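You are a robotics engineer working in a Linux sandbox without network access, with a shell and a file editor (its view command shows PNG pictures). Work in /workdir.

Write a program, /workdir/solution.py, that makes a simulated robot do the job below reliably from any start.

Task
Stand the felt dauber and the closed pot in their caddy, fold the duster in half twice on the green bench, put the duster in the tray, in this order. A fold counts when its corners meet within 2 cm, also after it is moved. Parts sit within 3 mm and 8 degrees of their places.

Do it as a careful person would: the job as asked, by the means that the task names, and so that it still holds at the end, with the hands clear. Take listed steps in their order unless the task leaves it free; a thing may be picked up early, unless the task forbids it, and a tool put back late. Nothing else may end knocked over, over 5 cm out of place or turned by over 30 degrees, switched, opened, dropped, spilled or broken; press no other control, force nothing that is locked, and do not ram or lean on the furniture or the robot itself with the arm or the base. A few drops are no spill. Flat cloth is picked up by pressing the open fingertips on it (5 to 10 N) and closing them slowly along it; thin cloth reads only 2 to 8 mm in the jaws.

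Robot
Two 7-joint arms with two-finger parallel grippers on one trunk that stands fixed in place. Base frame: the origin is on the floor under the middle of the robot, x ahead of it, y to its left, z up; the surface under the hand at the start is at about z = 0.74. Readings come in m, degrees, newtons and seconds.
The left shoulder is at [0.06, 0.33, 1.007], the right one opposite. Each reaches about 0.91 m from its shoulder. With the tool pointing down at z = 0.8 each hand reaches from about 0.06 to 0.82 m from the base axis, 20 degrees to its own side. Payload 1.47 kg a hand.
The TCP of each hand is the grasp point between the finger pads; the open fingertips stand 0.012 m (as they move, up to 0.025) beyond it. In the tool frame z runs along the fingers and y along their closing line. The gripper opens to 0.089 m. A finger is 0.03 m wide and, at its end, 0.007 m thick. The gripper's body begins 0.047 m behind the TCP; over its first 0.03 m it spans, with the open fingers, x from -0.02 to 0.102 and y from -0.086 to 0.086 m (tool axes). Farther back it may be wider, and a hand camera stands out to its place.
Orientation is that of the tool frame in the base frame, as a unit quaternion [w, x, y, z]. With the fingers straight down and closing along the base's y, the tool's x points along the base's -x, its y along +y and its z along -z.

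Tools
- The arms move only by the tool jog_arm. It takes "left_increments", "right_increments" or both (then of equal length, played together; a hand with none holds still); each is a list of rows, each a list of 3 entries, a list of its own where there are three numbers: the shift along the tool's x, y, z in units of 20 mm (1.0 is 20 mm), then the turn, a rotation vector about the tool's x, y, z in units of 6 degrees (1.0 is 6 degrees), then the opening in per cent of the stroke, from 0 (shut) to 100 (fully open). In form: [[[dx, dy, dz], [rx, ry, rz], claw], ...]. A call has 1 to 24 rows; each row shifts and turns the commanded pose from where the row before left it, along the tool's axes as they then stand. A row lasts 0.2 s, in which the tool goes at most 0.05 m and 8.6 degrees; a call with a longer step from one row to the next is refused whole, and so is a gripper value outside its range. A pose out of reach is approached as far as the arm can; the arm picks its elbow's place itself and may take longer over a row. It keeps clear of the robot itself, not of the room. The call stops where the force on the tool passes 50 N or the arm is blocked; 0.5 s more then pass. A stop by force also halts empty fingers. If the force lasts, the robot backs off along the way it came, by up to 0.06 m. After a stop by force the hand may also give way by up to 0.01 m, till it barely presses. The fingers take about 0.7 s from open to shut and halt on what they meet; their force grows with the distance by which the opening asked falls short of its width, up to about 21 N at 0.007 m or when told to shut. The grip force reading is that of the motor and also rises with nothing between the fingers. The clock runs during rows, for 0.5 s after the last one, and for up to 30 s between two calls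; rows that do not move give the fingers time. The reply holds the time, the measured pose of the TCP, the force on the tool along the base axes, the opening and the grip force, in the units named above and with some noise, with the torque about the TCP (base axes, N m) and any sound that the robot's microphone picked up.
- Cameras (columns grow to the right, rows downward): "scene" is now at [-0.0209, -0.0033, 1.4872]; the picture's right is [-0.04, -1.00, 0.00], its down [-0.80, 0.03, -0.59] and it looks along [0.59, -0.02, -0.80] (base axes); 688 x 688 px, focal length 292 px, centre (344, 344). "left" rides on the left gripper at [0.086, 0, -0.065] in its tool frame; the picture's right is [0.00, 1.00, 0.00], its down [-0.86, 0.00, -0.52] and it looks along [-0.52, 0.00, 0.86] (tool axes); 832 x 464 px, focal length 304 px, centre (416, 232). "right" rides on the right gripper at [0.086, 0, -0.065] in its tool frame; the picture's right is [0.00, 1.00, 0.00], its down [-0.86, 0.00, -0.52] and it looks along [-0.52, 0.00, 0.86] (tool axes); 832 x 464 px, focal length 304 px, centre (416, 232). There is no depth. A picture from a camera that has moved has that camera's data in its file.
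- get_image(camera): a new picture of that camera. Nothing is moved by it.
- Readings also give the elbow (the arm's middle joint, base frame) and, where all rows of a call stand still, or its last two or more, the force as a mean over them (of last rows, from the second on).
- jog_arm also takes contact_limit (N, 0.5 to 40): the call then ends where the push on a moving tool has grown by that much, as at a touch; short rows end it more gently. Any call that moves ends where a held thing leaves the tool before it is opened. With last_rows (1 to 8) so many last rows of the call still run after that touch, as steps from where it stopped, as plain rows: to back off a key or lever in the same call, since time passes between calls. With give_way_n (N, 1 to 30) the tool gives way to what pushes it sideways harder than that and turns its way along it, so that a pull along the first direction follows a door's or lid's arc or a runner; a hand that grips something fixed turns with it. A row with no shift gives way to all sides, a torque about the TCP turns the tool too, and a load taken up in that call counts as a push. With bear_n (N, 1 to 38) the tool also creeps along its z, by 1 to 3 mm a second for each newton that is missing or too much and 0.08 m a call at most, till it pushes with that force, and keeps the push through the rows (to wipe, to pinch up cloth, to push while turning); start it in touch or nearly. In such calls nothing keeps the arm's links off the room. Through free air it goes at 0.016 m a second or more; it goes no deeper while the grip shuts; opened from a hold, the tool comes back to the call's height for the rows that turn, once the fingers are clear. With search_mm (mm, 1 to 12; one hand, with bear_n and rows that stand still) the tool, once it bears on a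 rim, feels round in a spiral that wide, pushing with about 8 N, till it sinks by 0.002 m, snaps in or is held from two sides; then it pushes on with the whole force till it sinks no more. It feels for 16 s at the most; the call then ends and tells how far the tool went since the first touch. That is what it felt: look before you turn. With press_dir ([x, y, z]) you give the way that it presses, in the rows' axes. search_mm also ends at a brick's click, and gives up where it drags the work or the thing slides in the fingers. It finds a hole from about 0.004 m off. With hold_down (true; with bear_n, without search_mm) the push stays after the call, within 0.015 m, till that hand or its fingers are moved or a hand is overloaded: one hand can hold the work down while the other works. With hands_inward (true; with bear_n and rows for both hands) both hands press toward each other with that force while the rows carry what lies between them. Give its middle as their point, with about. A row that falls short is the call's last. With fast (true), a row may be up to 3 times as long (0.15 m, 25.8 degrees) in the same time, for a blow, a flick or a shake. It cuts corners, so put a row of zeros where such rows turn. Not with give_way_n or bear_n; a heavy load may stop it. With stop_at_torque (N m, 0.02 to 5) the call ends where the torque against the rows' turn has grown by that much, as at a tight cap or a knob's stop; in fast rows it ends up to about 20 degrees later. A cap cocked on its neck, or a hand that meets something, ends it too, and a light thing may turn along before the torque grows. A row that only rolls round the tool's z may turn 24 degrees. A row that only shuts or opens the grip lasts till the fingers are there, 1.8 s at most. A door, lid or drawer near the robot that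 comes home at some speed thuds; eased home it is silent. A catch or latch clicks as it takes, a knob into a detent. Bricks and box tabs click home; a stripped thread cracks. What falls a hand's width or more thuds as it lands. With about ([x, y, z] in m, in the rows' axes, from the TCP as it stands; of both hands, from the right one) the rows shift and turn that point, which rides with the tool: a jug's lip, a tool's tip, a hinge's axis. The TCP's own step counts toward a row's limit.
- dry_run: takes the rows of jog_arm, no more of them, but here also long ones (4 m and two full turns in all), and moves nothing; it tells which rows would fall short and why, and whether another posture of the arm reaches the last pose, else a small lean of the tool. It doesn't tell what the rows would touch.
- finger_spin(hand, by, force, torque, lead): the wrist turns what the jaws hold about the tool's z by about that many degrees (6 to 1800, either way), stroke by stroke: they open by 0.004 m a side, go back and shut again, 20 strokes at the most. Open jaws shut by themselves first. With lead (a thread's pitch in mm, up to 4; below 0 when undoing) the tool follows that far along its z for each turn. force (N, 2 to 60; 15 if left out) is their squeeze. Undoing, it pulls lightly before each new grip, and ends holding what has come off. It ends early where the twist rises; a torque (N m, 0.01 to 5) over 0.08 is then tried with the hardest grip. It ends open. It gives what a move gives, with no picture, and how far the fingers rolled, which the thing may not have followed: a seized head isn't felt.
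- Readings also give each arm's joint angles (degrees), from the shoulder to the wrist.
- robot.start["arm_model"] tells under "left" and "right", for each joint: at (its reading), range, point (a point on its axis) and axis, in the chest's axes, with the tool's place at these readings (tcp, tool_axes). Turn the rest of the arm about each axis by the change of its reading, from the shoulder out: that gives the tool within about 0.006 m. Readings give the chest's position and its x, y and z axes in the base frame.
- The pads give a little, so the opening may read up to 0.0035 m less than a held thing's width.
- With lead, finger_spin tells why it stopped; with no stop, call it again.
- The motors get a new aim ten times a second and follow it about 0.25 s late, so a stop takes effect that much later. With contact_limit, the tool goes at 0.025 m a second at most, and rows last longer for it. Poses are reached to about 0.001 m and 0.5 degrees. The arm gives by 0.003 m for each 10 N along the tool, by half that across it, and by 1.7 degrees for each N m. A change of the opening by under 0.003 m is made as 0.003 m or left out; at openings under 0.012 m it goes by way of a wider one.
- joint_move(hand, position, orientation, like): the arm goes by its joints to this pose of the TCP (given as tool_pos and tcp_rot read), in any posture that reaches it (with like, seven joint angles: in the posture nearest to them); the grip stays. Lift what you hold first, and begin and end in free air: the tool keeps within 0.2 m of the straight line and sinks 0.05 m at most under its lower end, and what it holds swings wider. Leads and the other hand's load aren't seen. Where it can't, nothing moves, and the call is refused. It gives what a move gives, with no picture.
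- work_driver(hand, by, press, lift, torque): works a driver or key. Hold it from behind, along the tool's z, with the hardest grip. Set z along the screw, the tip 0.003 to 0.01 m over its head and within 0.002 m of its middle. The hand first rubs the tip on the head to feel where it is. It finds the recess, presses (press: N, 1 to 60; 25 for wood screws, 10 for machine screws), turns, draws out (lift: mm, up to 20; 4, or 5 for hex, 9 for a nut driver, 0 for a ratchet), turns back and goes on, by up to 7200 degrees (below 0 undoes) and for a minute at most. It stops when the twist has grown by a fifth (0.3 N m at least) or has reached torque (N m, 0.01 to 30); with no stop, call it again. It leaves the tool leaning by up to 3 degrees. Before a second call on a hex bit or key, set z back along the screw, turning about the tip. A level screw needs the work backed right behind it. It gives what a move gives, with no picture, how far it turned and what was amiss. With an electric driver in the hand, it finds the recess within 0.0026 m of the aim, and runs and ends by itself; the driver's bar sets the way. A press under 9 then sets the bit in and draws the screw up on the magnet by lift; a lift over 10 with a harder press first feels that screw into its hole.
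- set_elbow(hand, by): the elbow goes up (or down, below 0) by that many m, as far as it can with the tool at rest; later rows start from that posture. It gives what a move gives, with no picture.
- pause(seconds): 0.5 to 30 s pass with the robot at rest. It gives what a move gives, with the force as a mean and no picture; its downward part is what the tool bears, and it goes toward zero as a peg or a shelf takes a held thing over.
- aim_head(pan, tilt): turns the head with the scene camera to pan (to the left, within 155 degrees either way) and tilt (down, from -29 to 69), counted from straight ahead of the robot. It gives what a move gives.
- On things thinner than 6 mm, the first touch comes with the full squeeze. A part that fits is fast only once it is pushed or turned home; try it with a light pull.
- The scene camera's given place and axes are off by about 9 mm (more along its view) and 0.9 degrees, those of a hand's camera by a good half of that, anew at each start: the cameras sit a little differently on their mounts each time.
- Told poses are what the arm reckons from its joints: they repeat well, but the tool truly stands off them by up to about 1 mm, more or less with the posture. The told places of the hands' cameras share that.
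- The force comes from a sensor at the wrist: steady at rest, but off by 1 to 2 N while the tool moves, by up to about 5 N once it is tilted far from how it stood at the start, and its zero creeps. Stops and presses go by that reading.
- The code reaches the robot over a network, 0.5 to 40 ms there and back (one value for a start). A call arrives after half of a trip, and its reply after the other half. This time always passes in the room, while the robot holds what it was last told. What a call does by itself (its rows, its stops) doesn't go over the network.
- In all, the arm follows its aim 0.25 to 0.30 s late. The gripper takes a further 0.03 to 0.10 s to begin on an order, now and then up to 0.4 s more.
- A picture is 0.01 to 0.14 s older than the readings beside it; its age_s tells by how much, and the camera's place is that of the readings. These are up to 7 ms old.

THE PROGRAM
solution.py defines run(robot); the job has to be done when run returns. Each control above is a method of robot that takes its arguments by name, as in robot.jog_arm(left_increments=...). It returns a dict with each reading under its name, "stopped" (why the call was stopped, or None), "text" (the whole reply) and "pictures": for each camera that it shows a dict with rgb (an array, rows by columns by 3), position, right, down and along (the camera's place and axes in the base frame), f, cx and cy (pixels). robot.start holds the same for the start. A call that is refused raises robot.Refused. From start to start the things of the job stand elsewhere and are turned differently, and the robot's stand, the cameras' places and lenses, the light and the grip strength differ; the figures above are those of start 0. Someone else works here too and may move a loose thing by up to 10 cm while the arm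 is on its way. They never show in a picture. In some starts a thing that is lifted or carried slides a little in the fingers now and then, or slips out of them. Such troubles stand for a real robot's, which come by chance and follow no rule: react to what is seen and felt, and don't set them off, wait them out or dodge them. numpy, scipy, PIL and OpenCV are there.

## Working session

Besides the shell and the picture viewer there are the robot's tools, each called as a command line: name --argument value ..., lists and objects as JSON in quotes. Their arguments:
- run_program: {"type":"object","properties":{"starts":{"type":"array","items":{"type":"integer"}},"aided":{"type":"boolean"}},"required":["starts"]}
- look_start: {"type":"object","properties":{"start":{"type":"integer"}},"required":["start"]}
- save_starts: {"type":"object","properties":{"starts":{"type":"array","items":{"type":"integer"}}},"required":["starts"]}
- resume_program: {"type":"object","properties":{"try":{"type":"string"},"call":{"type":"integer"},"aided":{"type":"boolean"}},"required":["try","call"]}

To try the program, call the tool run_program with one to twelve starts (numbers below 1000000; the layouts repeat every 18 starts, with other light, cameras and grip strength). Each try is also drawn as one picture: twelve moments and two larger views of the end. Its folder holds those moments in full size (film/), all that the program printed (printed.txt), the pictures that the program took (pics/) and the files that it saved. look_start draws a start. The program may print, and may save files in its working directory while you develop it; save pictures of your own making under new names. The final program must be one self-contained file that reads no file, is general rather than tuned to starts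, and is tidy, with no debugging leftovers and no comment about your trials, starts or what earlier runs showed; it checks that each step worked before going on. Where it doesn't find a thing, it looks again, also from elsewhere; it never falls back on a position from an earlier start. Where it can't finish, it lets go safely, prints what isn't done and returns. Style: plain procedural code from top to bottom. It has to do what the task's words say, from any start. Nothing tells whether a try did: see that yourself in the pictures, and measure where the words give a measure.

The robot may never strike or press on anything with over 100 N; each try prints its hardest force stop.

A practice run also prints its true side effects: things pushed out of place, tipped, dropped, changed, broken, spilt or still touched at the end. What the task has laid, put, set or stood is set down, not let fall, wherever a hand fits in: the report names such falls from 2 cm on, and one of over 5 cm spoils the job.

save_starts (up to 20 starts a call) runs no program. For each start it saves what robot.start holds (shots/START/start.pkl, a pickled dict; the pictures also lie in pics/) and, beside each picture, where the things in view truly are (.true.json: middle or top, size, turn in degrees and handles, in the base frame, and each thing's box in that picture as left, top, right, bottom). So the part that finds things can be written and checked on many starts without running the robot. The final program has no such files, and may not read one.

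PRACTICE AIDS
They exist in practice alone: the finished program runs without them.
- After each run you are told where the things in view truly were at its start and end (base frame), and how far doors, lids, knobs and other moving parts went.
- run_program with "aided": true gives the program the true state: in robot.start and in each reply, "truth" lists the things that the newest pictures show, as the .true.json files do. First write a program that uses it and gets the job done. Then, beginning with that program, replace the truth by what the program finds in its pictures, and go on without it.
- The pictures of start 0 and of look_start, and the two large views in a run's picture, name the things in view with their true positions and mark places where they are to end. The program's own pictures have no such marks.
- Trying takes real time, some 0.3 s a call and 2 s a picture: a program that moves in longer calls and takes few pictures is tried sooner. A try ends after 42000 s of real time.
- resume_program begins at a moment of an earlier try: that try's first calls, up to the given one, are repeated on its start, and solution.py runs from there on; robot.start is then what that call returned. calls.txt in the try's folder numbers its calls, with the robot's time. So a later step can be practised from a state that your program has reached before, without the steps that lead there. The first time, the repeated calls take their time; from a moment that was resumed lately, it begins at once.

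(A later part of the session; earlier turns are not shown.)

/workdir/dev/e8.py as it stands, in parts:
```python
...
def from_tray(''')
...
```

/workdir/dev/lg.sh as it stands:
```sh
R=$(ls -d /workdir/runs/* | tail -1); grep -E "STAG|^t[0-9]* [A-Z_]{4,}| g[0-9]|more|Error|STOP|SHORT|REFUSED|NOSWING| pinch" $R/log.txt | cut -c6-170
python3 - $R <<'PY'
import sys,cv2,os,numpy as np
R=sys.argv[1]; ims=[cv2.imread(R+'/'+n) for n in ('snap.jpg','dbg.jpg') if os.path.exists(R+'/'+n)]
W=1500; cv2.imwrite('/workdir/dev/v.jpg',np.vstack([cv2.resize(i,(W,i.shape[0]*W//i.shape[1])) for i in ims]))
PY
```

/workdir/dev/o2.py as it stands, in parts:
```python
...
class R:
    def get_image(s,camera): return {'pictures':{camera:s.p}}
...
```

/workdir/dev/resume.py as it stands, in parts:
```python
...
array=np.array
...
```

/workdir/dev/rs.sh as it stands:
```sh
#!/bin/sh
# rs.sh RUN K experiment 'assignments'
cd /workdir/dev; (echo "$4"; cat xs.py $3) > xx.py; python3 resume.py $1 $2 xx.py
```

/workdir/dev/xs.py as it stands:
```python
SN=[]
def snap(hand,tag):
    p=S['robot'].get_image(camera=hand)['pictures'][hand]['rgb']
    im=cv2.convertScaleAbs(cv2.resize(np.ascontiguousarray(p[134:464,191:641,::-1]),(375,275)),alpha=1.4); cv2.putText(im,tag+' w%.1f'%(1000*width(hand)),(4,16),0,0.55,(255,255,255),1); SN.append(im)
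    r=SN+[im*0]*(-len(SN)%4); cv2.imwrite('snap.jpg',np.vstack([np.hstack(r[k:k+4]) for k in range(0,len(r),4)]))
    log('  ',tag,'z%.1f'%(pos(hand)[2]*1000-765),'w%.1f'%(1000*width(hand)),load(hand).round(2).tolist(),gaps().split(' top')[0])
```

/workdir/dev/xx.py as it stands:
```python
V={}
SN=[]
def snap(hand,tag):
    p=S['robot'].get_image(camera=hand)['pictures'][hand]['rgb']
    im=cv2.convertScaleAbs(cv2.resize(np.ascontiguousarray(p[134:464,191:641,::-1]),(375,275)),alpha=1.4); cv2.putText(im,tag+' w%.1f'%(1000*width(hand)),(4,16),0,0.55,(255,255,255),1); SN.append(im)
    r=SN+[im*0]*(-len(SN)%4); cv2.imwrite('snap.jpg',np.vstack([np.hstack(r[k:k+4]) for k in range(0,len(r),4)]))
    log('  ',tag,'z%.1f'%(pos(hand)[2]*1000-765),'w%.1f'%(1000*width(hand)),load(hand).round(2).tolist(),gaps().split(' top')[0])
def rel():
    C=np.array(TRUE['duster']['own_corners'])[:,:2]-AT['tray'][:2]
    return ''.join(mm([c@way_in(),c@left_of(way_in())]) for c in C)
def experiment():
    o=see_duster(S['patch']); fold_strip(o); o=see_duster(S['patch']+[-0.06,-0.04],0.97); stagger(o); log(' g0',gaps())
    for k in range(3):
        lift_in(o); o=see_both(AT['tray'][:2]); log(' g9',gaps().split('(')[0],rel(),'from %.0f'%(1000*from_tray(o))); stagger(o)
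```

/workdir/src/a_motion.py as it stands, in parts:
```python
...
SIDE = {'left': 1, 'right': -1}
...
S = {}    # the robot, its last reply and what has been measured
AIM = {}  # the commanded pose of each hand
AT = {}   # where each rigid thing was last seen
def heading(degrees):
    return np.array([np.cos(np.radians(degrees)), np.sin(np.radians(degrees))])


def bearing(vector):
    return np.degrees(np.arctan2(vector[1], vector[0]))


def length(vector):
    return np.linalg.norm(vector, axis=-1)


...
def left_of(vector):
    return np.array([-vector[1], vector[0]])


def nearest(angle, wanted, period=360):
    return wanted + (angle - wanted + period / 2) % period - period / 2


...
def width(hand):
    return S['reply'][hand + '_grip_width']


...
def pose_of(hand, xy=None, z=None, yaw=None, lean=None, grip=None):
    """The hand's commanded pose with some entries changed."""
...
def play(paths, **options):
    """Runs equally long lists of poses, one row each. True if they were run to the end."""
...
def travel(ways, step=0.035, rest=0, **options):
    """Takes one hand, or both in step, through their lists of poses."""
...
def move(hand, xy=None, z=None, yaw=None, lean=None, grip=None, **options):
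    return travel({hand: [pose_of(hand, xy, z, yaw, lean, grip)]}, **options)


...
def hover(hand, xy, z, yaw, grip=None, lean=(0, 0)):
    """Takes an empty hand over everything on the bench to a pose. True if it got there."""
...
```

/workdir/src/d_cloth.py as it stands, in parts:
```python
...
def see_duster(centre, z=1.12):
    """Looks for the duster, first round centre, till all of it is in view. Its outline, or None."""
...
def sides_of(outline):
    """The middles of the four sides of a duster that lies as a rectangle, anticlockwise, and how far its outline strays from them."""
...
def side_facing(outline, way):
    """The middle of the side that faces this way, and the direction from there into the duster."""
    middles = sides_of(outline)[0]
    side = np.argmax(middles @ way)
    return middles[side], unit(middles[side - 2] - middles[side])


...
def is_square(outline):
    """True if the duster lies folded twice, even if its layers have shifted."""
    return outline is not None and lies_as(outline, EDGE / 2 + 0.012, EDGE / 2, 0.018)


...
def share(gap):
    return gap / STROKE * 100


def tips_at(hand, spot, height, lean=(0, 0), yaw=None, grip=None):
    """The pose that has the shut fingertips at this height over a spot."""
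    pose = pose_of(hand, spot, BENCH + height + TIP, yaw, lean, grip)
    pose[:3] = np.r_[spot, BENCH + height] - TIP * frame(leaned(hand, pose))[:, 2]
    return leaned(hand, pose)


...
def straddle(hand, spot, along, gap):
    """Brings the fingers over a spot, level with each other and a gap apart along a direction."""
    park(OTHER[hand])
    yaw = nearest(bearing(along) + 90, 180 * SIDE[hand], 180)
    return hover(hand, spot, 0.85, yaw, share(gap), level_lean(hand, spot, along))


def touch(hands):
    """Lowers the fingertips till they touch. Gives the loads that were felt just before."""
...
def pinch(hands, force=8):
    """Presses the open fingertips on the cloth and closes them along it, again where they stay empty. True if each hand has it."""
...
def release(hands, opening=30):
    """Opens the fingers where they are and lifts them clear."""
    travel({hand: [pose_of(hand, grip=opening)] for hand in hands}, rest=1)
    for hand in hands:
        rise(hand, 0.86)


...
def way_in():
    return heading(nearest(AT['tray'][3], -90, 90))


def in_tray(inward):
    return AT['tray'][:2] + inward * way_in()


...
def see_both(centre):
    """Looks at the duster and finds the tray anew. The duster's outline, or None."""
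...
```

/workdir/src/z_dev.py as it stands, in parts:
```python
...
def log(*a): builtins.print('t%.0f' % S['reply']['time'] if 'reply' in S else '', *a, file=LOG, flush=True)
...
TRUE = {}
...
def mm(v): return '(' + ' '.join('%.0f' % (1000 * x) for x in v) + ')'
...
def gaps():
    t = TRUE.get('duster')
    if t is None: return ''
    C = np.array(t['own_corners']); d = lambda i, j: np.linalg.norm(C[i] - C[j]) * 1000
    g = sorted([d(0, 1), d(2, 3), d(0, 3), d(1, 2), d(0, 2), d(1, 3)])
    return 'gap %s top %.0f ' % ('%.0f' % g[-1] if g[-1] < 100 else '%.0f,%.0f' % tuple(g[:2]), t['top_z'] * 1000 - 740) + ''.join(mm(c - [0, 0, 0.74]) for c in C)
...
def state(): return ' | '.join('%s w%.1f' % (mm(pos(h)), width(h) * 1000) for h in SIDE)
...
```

View /workdir/dev/v.jpg

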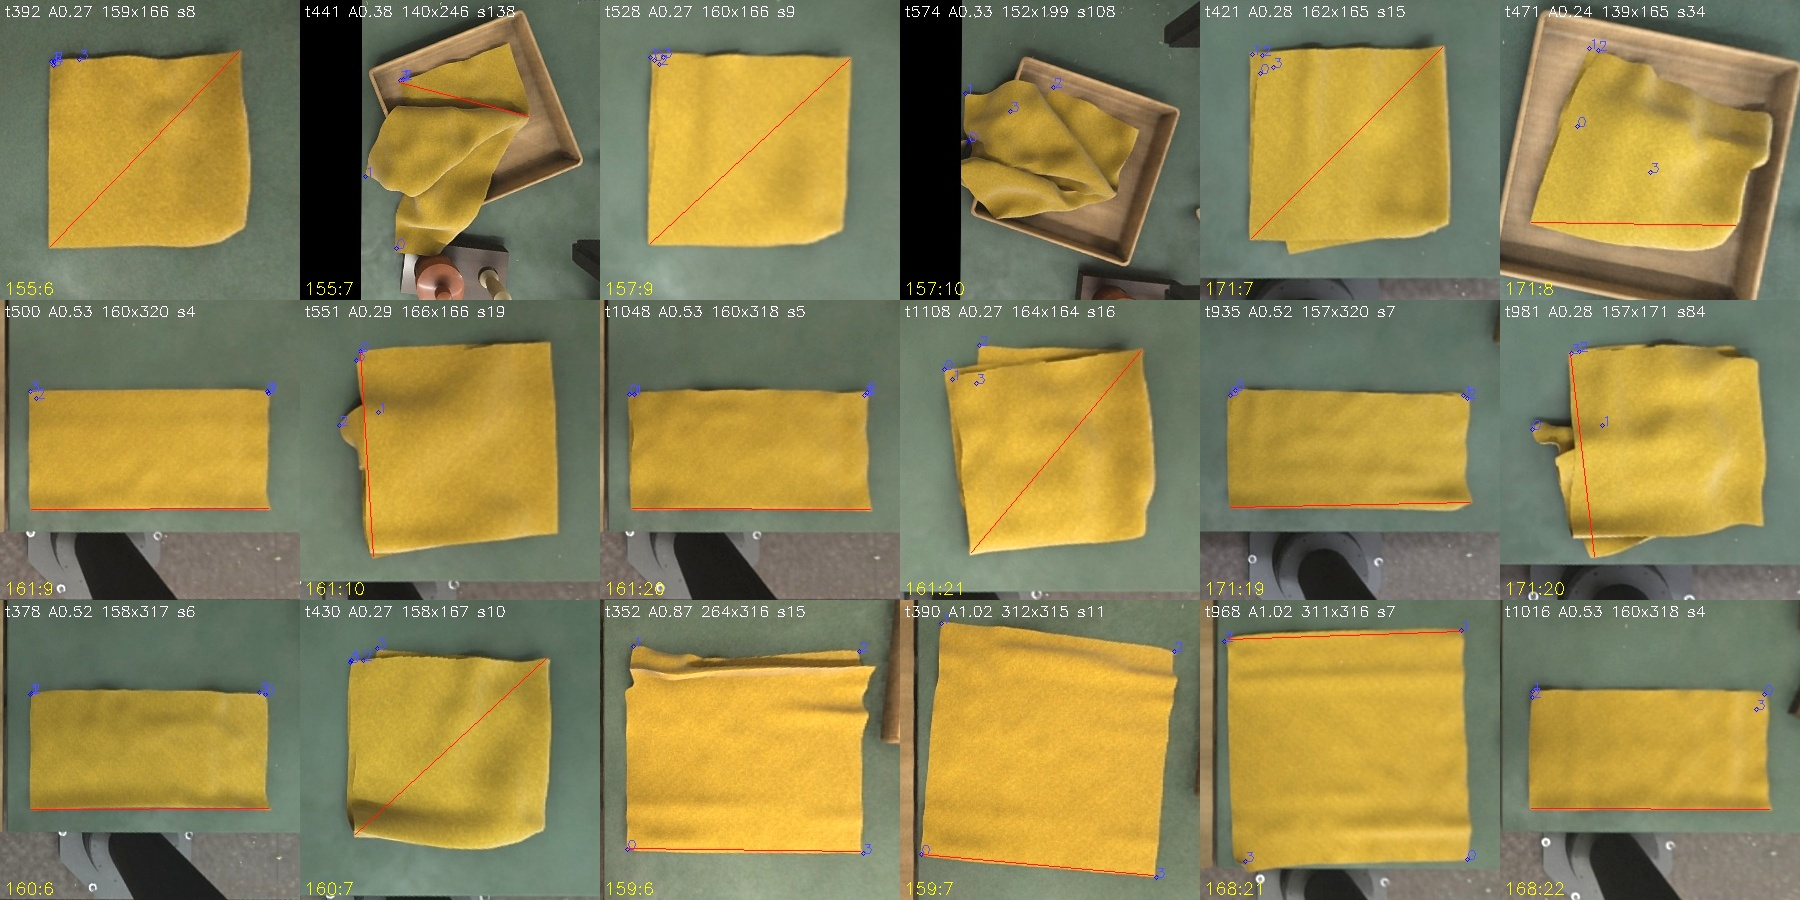

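```bash
cd /workdir/dev; cat > x53.py <<'EOF'
P=dict(tilt=8,far=0.02,near=0.02,opening=55,force=8,depth=0.038,up=0,shift=0,lift=1,rows=8); P.update(V)
def cs(): return np.array(TRUE['duster']['own_corners'])*1000
def sq(): B=cs(); return gaps().split(' top')[0]+' '+''.join('(%d %d)'%tuple(np.round([-(B[i]-B.mean(0))[:2]@-left_of(S['crease'])*1,-(B[i]-B.mean(0))[:2]@S['crease']])) for i in S['order'])
def back_to_back(steps, turn, span, step):
    return travel({hand: [tips_at(hand, middle + side * span / 2 * heading(turn), height, -side * (P['tilt'] if side>0 else P.get('tiltr',8)) * heading(turn), turn + 90 + 90 * side, grip)
                          for middle, height, grip in steps] for hand, side in SIDE.items()}, step)
def fold_strip(outline):
    A=cs(); L=sorted(np.argsort(A[:,1])[2:],key=lambda i:A[i,2]); R=sorted(np.argsort(A[:,1])[:2],key=lambda i:A[i,2]); S['order']=[R[1],R[0],L[0],L[1]]
    middles = sides_of(outline)[0]
    near, far = sorted(middles[np.argmin(length(middles[:2] - middles[2:]))::2], key=lambda middle: middle[0])
    turn = bearing(far - near); near, far = near + P['near']*heading(turn), far - P['far']*heading(turn); span = length(far - near)
    way = S['crease'] = heading(turn - 90)
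    middle, end = (near + far) / 2 - P['shift']*way, np.array([max(near[0], 0.35) + 0.06, S['patch'][1] - 0.1])
    hover('left', far - 0.1 * way, 0.87, turn + 180, P['opening']) and hover('right', near + 0.15 * way, 0.87, turn, P['opening']) and back_to_back([(middle, 0.06, P['opening'])], turn, span, 0.035)
    snap('left','over')
    if P['up']: pinch(['right'],P['force']); move('right',z=AIM['right'][2]+P['up']); pinch(['left'],P['force'])
    else: pinch(SIDE,P['force'])
    snap('left','grip'); B=cs()-A
    log(' g1 gathered outer %.0f %.0f inner %.0f %.0f'%(B[R[1],1],-B[L[1],1],B[R[0],1],-B[L[0],1]))
    slope = [(end + s * way, height, 0) for s, height in ((-0.24, 0.16), (-0.235, 0.148), (-0.16, 0.12), (-0.06, 0.04), (-0.02, 0.012), (0, 0.007))]
    back_to_back([(middle, 0.04, 0), (middle, 0.165, 0)] + slope[:1], turn, span, 0.02); snap('left','hang'); log(' g2 z',np.round(cs()[S['order'],2]-740).tolist(),state())
    back_to_back(slope[1:], turn, span, 0.02); log(' g3',sq())
    for _ in range(2):
        if back_to_back([(end, 0.007, 16)] * 3 + [(end, 0.1, 16)], turn, span, 0.02): break
    move('right', AIM['right'][:2] + 0.2 * way, 0.98)
def lift_in(outline):
    edge, inward = side_facing(outline, S['crease']); gap=P['depth']+0.004
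    pinned = edge + P['depth']*inward
    straddle('right', pinned - gap/2*inward, inward, gap); touch(['right'])
    play({'right': [pose_of('right', pinned - inward * g / 2, grip=share(g)) for g in np.r_[gap,gap,np.linspace(gap, 0, 8), 0, 0]]}, bear_n=P.get('f3',5)); snap('right','in'); log(' g5',state())
    yaw = AIM['right'][3] + nearest(bearing(way_in()) - bearing(-inward), 0); e=P['depth']-0.025
    up = [tips_at('right', pinned + s * inward, height) for s, height in ((0.03, 0.05), (0.09, 0.13), (0.1, 0.23))]
    over, *down = [tips_at('right', in_tray(s-e*(height<0.1)), height-e*(height>0.1), yaw=yaw) for s, height in ((-0.15, 0.23), (-0.15, 0.165), (-0.1, 0.155), (-0.045, 0.13), (0, 0.09), (0.035, 0.05), (0.058, 0.02), (0.064, 0.012))]
    travel({'right': up + [over]}, 0.02, rest=3); log(' g6 z',np.round(cs()[S['order'],2]-740).tolist(),state()); travel({'right': down}, 0.015); S['crease'] = way_in()
    release(['right'], 20)
def experiment():
    o=see_duster(S['patch']); fold_strip(o); o=see_duster(S['patch']+[-0.06,-0.04],0.97); log(' g4',sq())
    if P['lift'] and is_square(o): lift_in(o); o=see_both(AT['tray'][:2]); log(' g9',sq(),'from %.0f'%(1000*from_tray(o)),mm([(o.mean(0)-AT['tray'][:2])@way_in()]))
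EOF
sh rs.sh 137_start161 9 x53.py "V=dict(tilt=0,far=0.018,near=0.018)"
```

```text
['273 499.6 s get_image\n']
```

resume_program --try "137_start161" --call 273 --aided true

```text
start 161: the program ran to its end; ended at 588 s after 50 calls; force stops 0; side effects: none; picture: runs/138_start161/film.png
truly, at the start (base frame, m): caddy middle [0.446, -0.238, 0.748], turned -93.0 degrees; turned pot middle [0.414, -0.117, 0.759], turned -85.0 degrees; turned lid middle [0.338, -0.058, 0.756], turned 94.0 degrees; felt dauber middle [0.444, -0.362, 0.767], turned -46.0 degrees; duster middle [0.421, 0.124, 0.755], its own corners [[0.469, 0.142, 0.741], [0.524, 0.085, 0.765], [0.32, 0.093, 0.742], [0.384, 0.208, 0.741]], 28% lying open; green bench top [0.64, -0.37, 0.74], turned 180.0 degrees; tray top [0.646, -0.225, 0.745], turned -66.0 degrees; maple pillar middle [0.412, -0.423, 0.822], turned -90.0 degrees; maple pillar middle [0.412, -0.471, 0.822], turned -90.0 degrees; red candle middle [0.358, -0.423, 0.78], turned -90.0 degrees; red candle middle [0.358, -0.471, 0.78], turned -90.0 degrees; maple pillar middle [0.412, -0.519, 0.822], turned -90.0 degrees; tray middle [0.646, -0.225, 0.755], turned -66.0 degrees; pillar rack middle [0.385, -0.495, 0.752], turned -90.0 degrees; red candle middle [0.358, -0.519, 0.78], turned -90.0 degrees; maple pillar middle [0.412, -0.567, 0.822], turned -90.0 degrees
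truly, at the end (base frame, m): caddy middle [0.446, -0.238, 0.748], turned -93.0 degrees; turned pot middle [0.448, -0.21, 0.763], turned -85.0 degrees; turned lid middle [0.449, -0.211, 0.79], turned 88.0 degrees; felt dauber middle [0.444, -0.281, 0.771], turned -49.0 degrees; duster middle [0.621, -0.184, 0.758], its own corners [[0.678, -0.109, 0.746], [0.534, -0.114, 0.746], [0.59, -0.065, 0.741], [0.673, -0.109, 0.748]], 32% lying open; green bench top [0.64, -0.37, 0.74], turned 180.0 degrees; tray top [0.646, -0.225, 0.745], turned -66.0 degrees; postal carton back bottom flap middle [0.391, 0.6, 0.751], turned to 0.0 degrees (shut 90.0, open 0.0); postal carton right bottom flap middle [0.395, 0.57, 0.744], turned to -0.0 degrees (shut 90.0, open 0.0); postal carton back wall middle [0.48, 0.6, 0.751], turned to 178.0 degrees (shut 90.0, open 0.0); postal carton right wall middle [0.48, 0.57, 0.744], turned to 2.0 degrees (shut 90.0, open 0.0); postal carton back top flap middle [0.569, 0.6, 0.751], turned to 0.0 degrees (shut 90.0, open 0.0); red tape gun middle [0.504, 0.4, 0.769], turned 0.0 degrees; postal carton front bottom flap middle [0.391, 0.75, 0.742], turned to 0.0 degrees (shut 90.0, open 0.0); postal carton left bottom flap middle [0.395, 0.78, 0.748], turned to 0.0 degrees (shut 90.0, open 0.0); postal carton left wall middle [0.48, 0.78, 0.748], turned to 2.0 degrees (shut 90.0, open 0.0)
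truly, parts that move: postal carton right bottom flap turns from 90 (shut) to 0 (open) degrees: -0 at the start, -0 to -0 on the way, -0 at the end; postal carton right wall turns from 90 (shut) to 0 (open) degrees: 2 at the start, 2 to 2 on the way, 2 at the end; postal carton back bottom flap turns from 90 (shut) to 0 (open) degrees: 0 at the start, 0 to 0 on the way, 0 at the end; postal carton back wall turns from 90 (shut) to 0 (open) degrees: 178 at the start, 178 to 178 on the way, 178 at the end; postal carton back top flap turns from 90 (shut) to 0 (open) degrees: 0 at the start, 0 to 0 on the way, 0 at the end; postal carton front bottom flap turns from 90 (shut) to 0 (open) degrees: 0 at the start, 0 to 0 on the way, 0 at the end; postal carton left bottom flap turns from 90 (shut) to 0 (open) degrees: 0 at the start, 0 to 0 on the way, 0 at the end; postal carton left wall turns from 90 (shut) to 0 (open) degrees: 2 at the start, 2 to 2 on the way, 2 at the end
```

```bash
cd /workdir/dev; sh lg.sh
```

```text
 pinch True [2.0, 2.9]
 g1 gathered outer 18 20 inner 16 18
 g2 z [15.0, 3.0, 1.0, 13.0] (470 233 921) w2.0 | (345 231 921) w2.9
 g3 gap 68 (31 -5)(-19 -15)(-31 19)(19 0)
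 g4 gap 65 (31 -5)(-19 -15)(-29 19)(18 1)
 g5 (420 560 1060) w88.8 | (407 8 767) w2.0
 g6 z [64.0, 1.0, 1.0, 65.0] (420 560 1060) w88.8 | (587 -89 981) w2.0
 g9 gap 5,75 (50 -33)(-83 21)(-12 43)(46 -31) from 168 (-42)
```

View /workdir/dev/v.jpg

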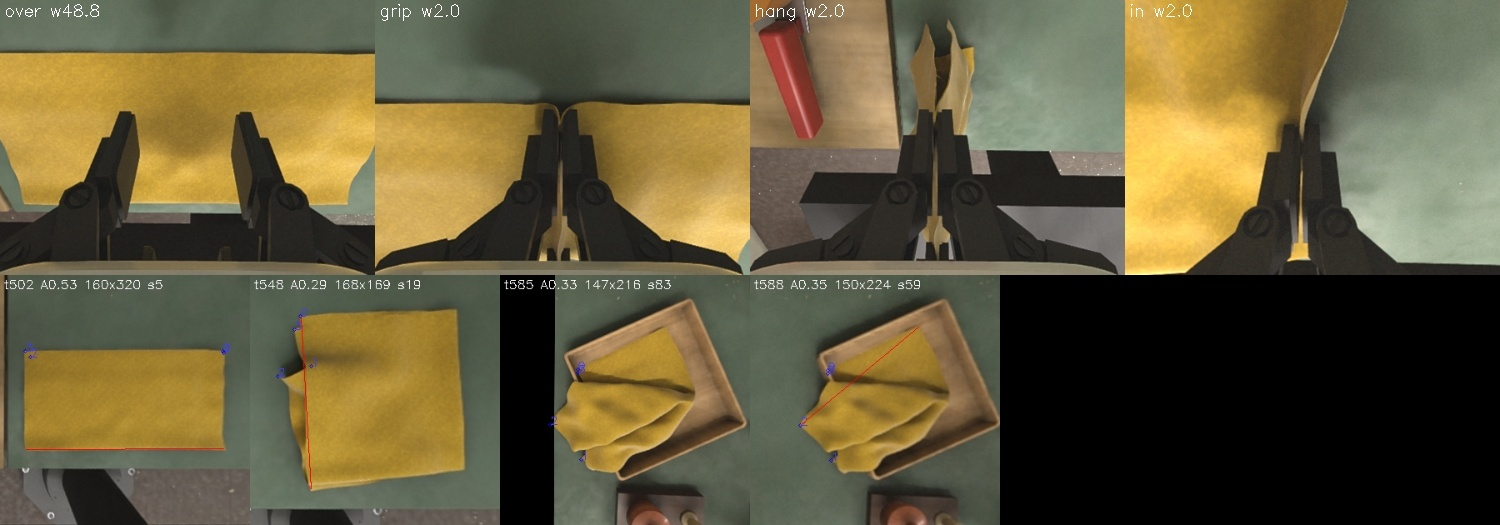

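```bash
cd /workdir/dev; cat >> xs.py <<'EOF'
def zoom(hand,tag):
    p=S['robot'].get_image(camera=hand)['pictures'][hand]['rgb']
    im=cv2.convertScaleAbs(cv2.resize(np.ascontiguousarray(p[205:315,341:491,::-1]),(375,275),interpolation=cv2.INTER_CUBIC),alpha=1.7); cv2.putText(im,tag+' w%.1f'%(1000*width(hand)),(4,16),0,0.55,(255,255,255),1); SN.append(im)
    r=SN+[im*0]*(-len(SN)%4); cv2.imwrite('snap.jpg',np.vstack([np.hstack(r[k:k+4]) for k in range(0,len(r),4)]))
EOF
python3 - <<'EOF'
s=open('x53.py').read()
s=s.replace("    snap('left','over')\n","")
s=s.replace("    else: pinch(SIDE,P['force'])\n","""    else:
        touch(SIDE); play({h:[AIM[h]]*3 for h in SIDE},bear_n=P['force']); zoom('left','down')
        for parts in ((0.9,0.8,0.7),(0.55,0.4),(0.25,0.1,0,0,0)):
            play({h:[pose_of(h,grip=P['opening']*q) for q in parts] for h in SIDE},bear_n=P['force']); zoom('left','c')
""")
s=s.replace("    snap('left','grip'); B=cs()-A","    B=cs()-A")
s=s.replace("    back_to_back([(middle, 0.04, 0), (middle, 0.165, 0)] + slope[:1], turn, span, 0.02); snap('left','hang')","    for hh in (0.012,0.03,0.07): back_to_back([(middle,hh,0)],turn,span,0.02); zoom('left','up')\n    back_to_back([(middle, 0.165, 0)] + slope[:1], turn, span, 0.02); zoom('left','hang')")
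open('x54.py','w').write(s)
EOF
sh rs.sh 137_start161 9 x54.py "V=dict(tilt=0,far=0.018,near=0.018,lift=0)"
```

```text
['273 499.6 s get_image\n']
```

resume_program --try "137_start161" --call 273 --aided true

```text
start 161: the program ran to its end; ended at 557 s after 38 calls; force stops 0; side effects: none; picture: runs/139_start161/film.png
truly, at the start (base frame, m): caddy middle [0.446, -0.238, 0.748], turned -93.0 degrees; turned pot middle [0.414, -0.117, 0.759], turned -85.0 degrees; turned lid middle [0.338, -0.058, 0.756], turned 94.0 degrees; felt dauber middle [0.444, -0.362, 0.767], turned -46.0 degrees; duster middle [0.421, 0.124, 0.755], its own corners [[0.469, 0.142, 0.741], [0.524, 0.085, 0.765], [0.32, 0.093, 0.742], [0.384, 0.208, 0.741]], 28% lying open; green bench top [0.64, -0.37, 0.74], turned 180.0 degrees; tray top [0.646, -0.225, 0.745], turned -66.0 degrees; maple pillar middle [0.412, -0.423, 0.822], turned -90.0 degrees; maple pillar middle [0.412, -0.471, 0.822], turned -90.0 degrees; red candle middle [0.358, -0.423, 0.78], turned -90.0 degrees; red candle middle [0.358, -0.471, 0.78], turned -90.0 degrees; maple pillar middle [0.412, -0.519, 0.822], turned -90.0 degrees; tray middle [0.646, -0.225, 0.755], turned -66.0 degrees; pillar rack middle [0.385, -0.495, 0.752], turned -90.0 degrees; red candle middle [0.358, -0.519, 0.78], turned -90.0 degrees; maple pillar middle [0.412, -0.567, 0.822], turned -90.0 degrees
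truly, at the end (base frame, m): caddy middle [0.446, -0.238, 0.748], turned -93.0 degrees; turned pot middle [0.448, -0.21, 0.763], turned -85.0 degrees; turned lid middle [0.449, -0.211, 0.79], turned 88.0 degrees; felt dauber middle [0.444, -0.281, 0.771], turned -49.0 degrees; duster middle [0.406, 0.059, 0.749], its own corners [[0.506, 0.104, 0.741], [0.435, 0.148, 0.741], [0.395, 0.144, 0.751], [0.488, 0.129, 0.741]], 27% lying open; green bench top [0.64, -0.37, 0.74], turned 180.0 degrees; tray top [0.646, -0.225, 0.745], turned -66.0 degrees; maple pillar middle [0.412, -0.567, 0.822], turned -90.0 degrees; maple pillar middle [0.412, -0.519, 0.822], turned -90.0 degrees; maple pillar middle [0.412, -0.471, 0.822], turned -90.0 degrees; maple pillar middle [0.412, -0.423, 0.822], turned -90.0 degrees; red candle middle [0.358, -0.567, 0.78], turned -90.0 degrees; red candle middle [0.358, -0.519, 0.78], turned -90.0 degrees; turned tree middle [0.358, -0.646, 0.783], turned -90.0 degrees; red candle middle [0.358, -0.471, 0.78], turned -90.0 degrees; turned tree middle [0.358, -0.693, 0.783], turned -90.0 degrees
truly, parts that move: postal carton right wall turns from 90 (shut) to 0 (open) degrees: 2 at the start, 2 to 2 on the way, 2 at the end; postal carton right bottom flap turns from 90 (shut) to 0 (open) degrees: -0 at the start, -0 to -0 on the way, -0 at the end; postal carton back wall turns from 90 (shut) to 0 (open) degrees: 178 at the start, 178 to 178 on the way, 178 at the end; postal carton back bottom flap turns from 90 (shut) to 0 (open) degrees: 0 at the start, 0 to 0 on the way, 0 at the end; postal carton back top flap turns from 90 (shut) to 0 (open) degrees: 0 at the start, 0 to 0 on the way, 0 at the end
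```

```bash
cd /workdir/dev; sh lg.sh
```

```text
 g1 gathered outer 18 20 inner 16 19
 g2 z [17.0, 1.0, 1.0, 12.0] (471 234 920) w2.0 | (342 231 921) w2.3
 g3 gap 31,41 (49 -28)(-20 17)(-60 14)(31 -3)
 g4 gap 31,41 (50 -27)(-21 17)(-61 13)(32 -2)
```

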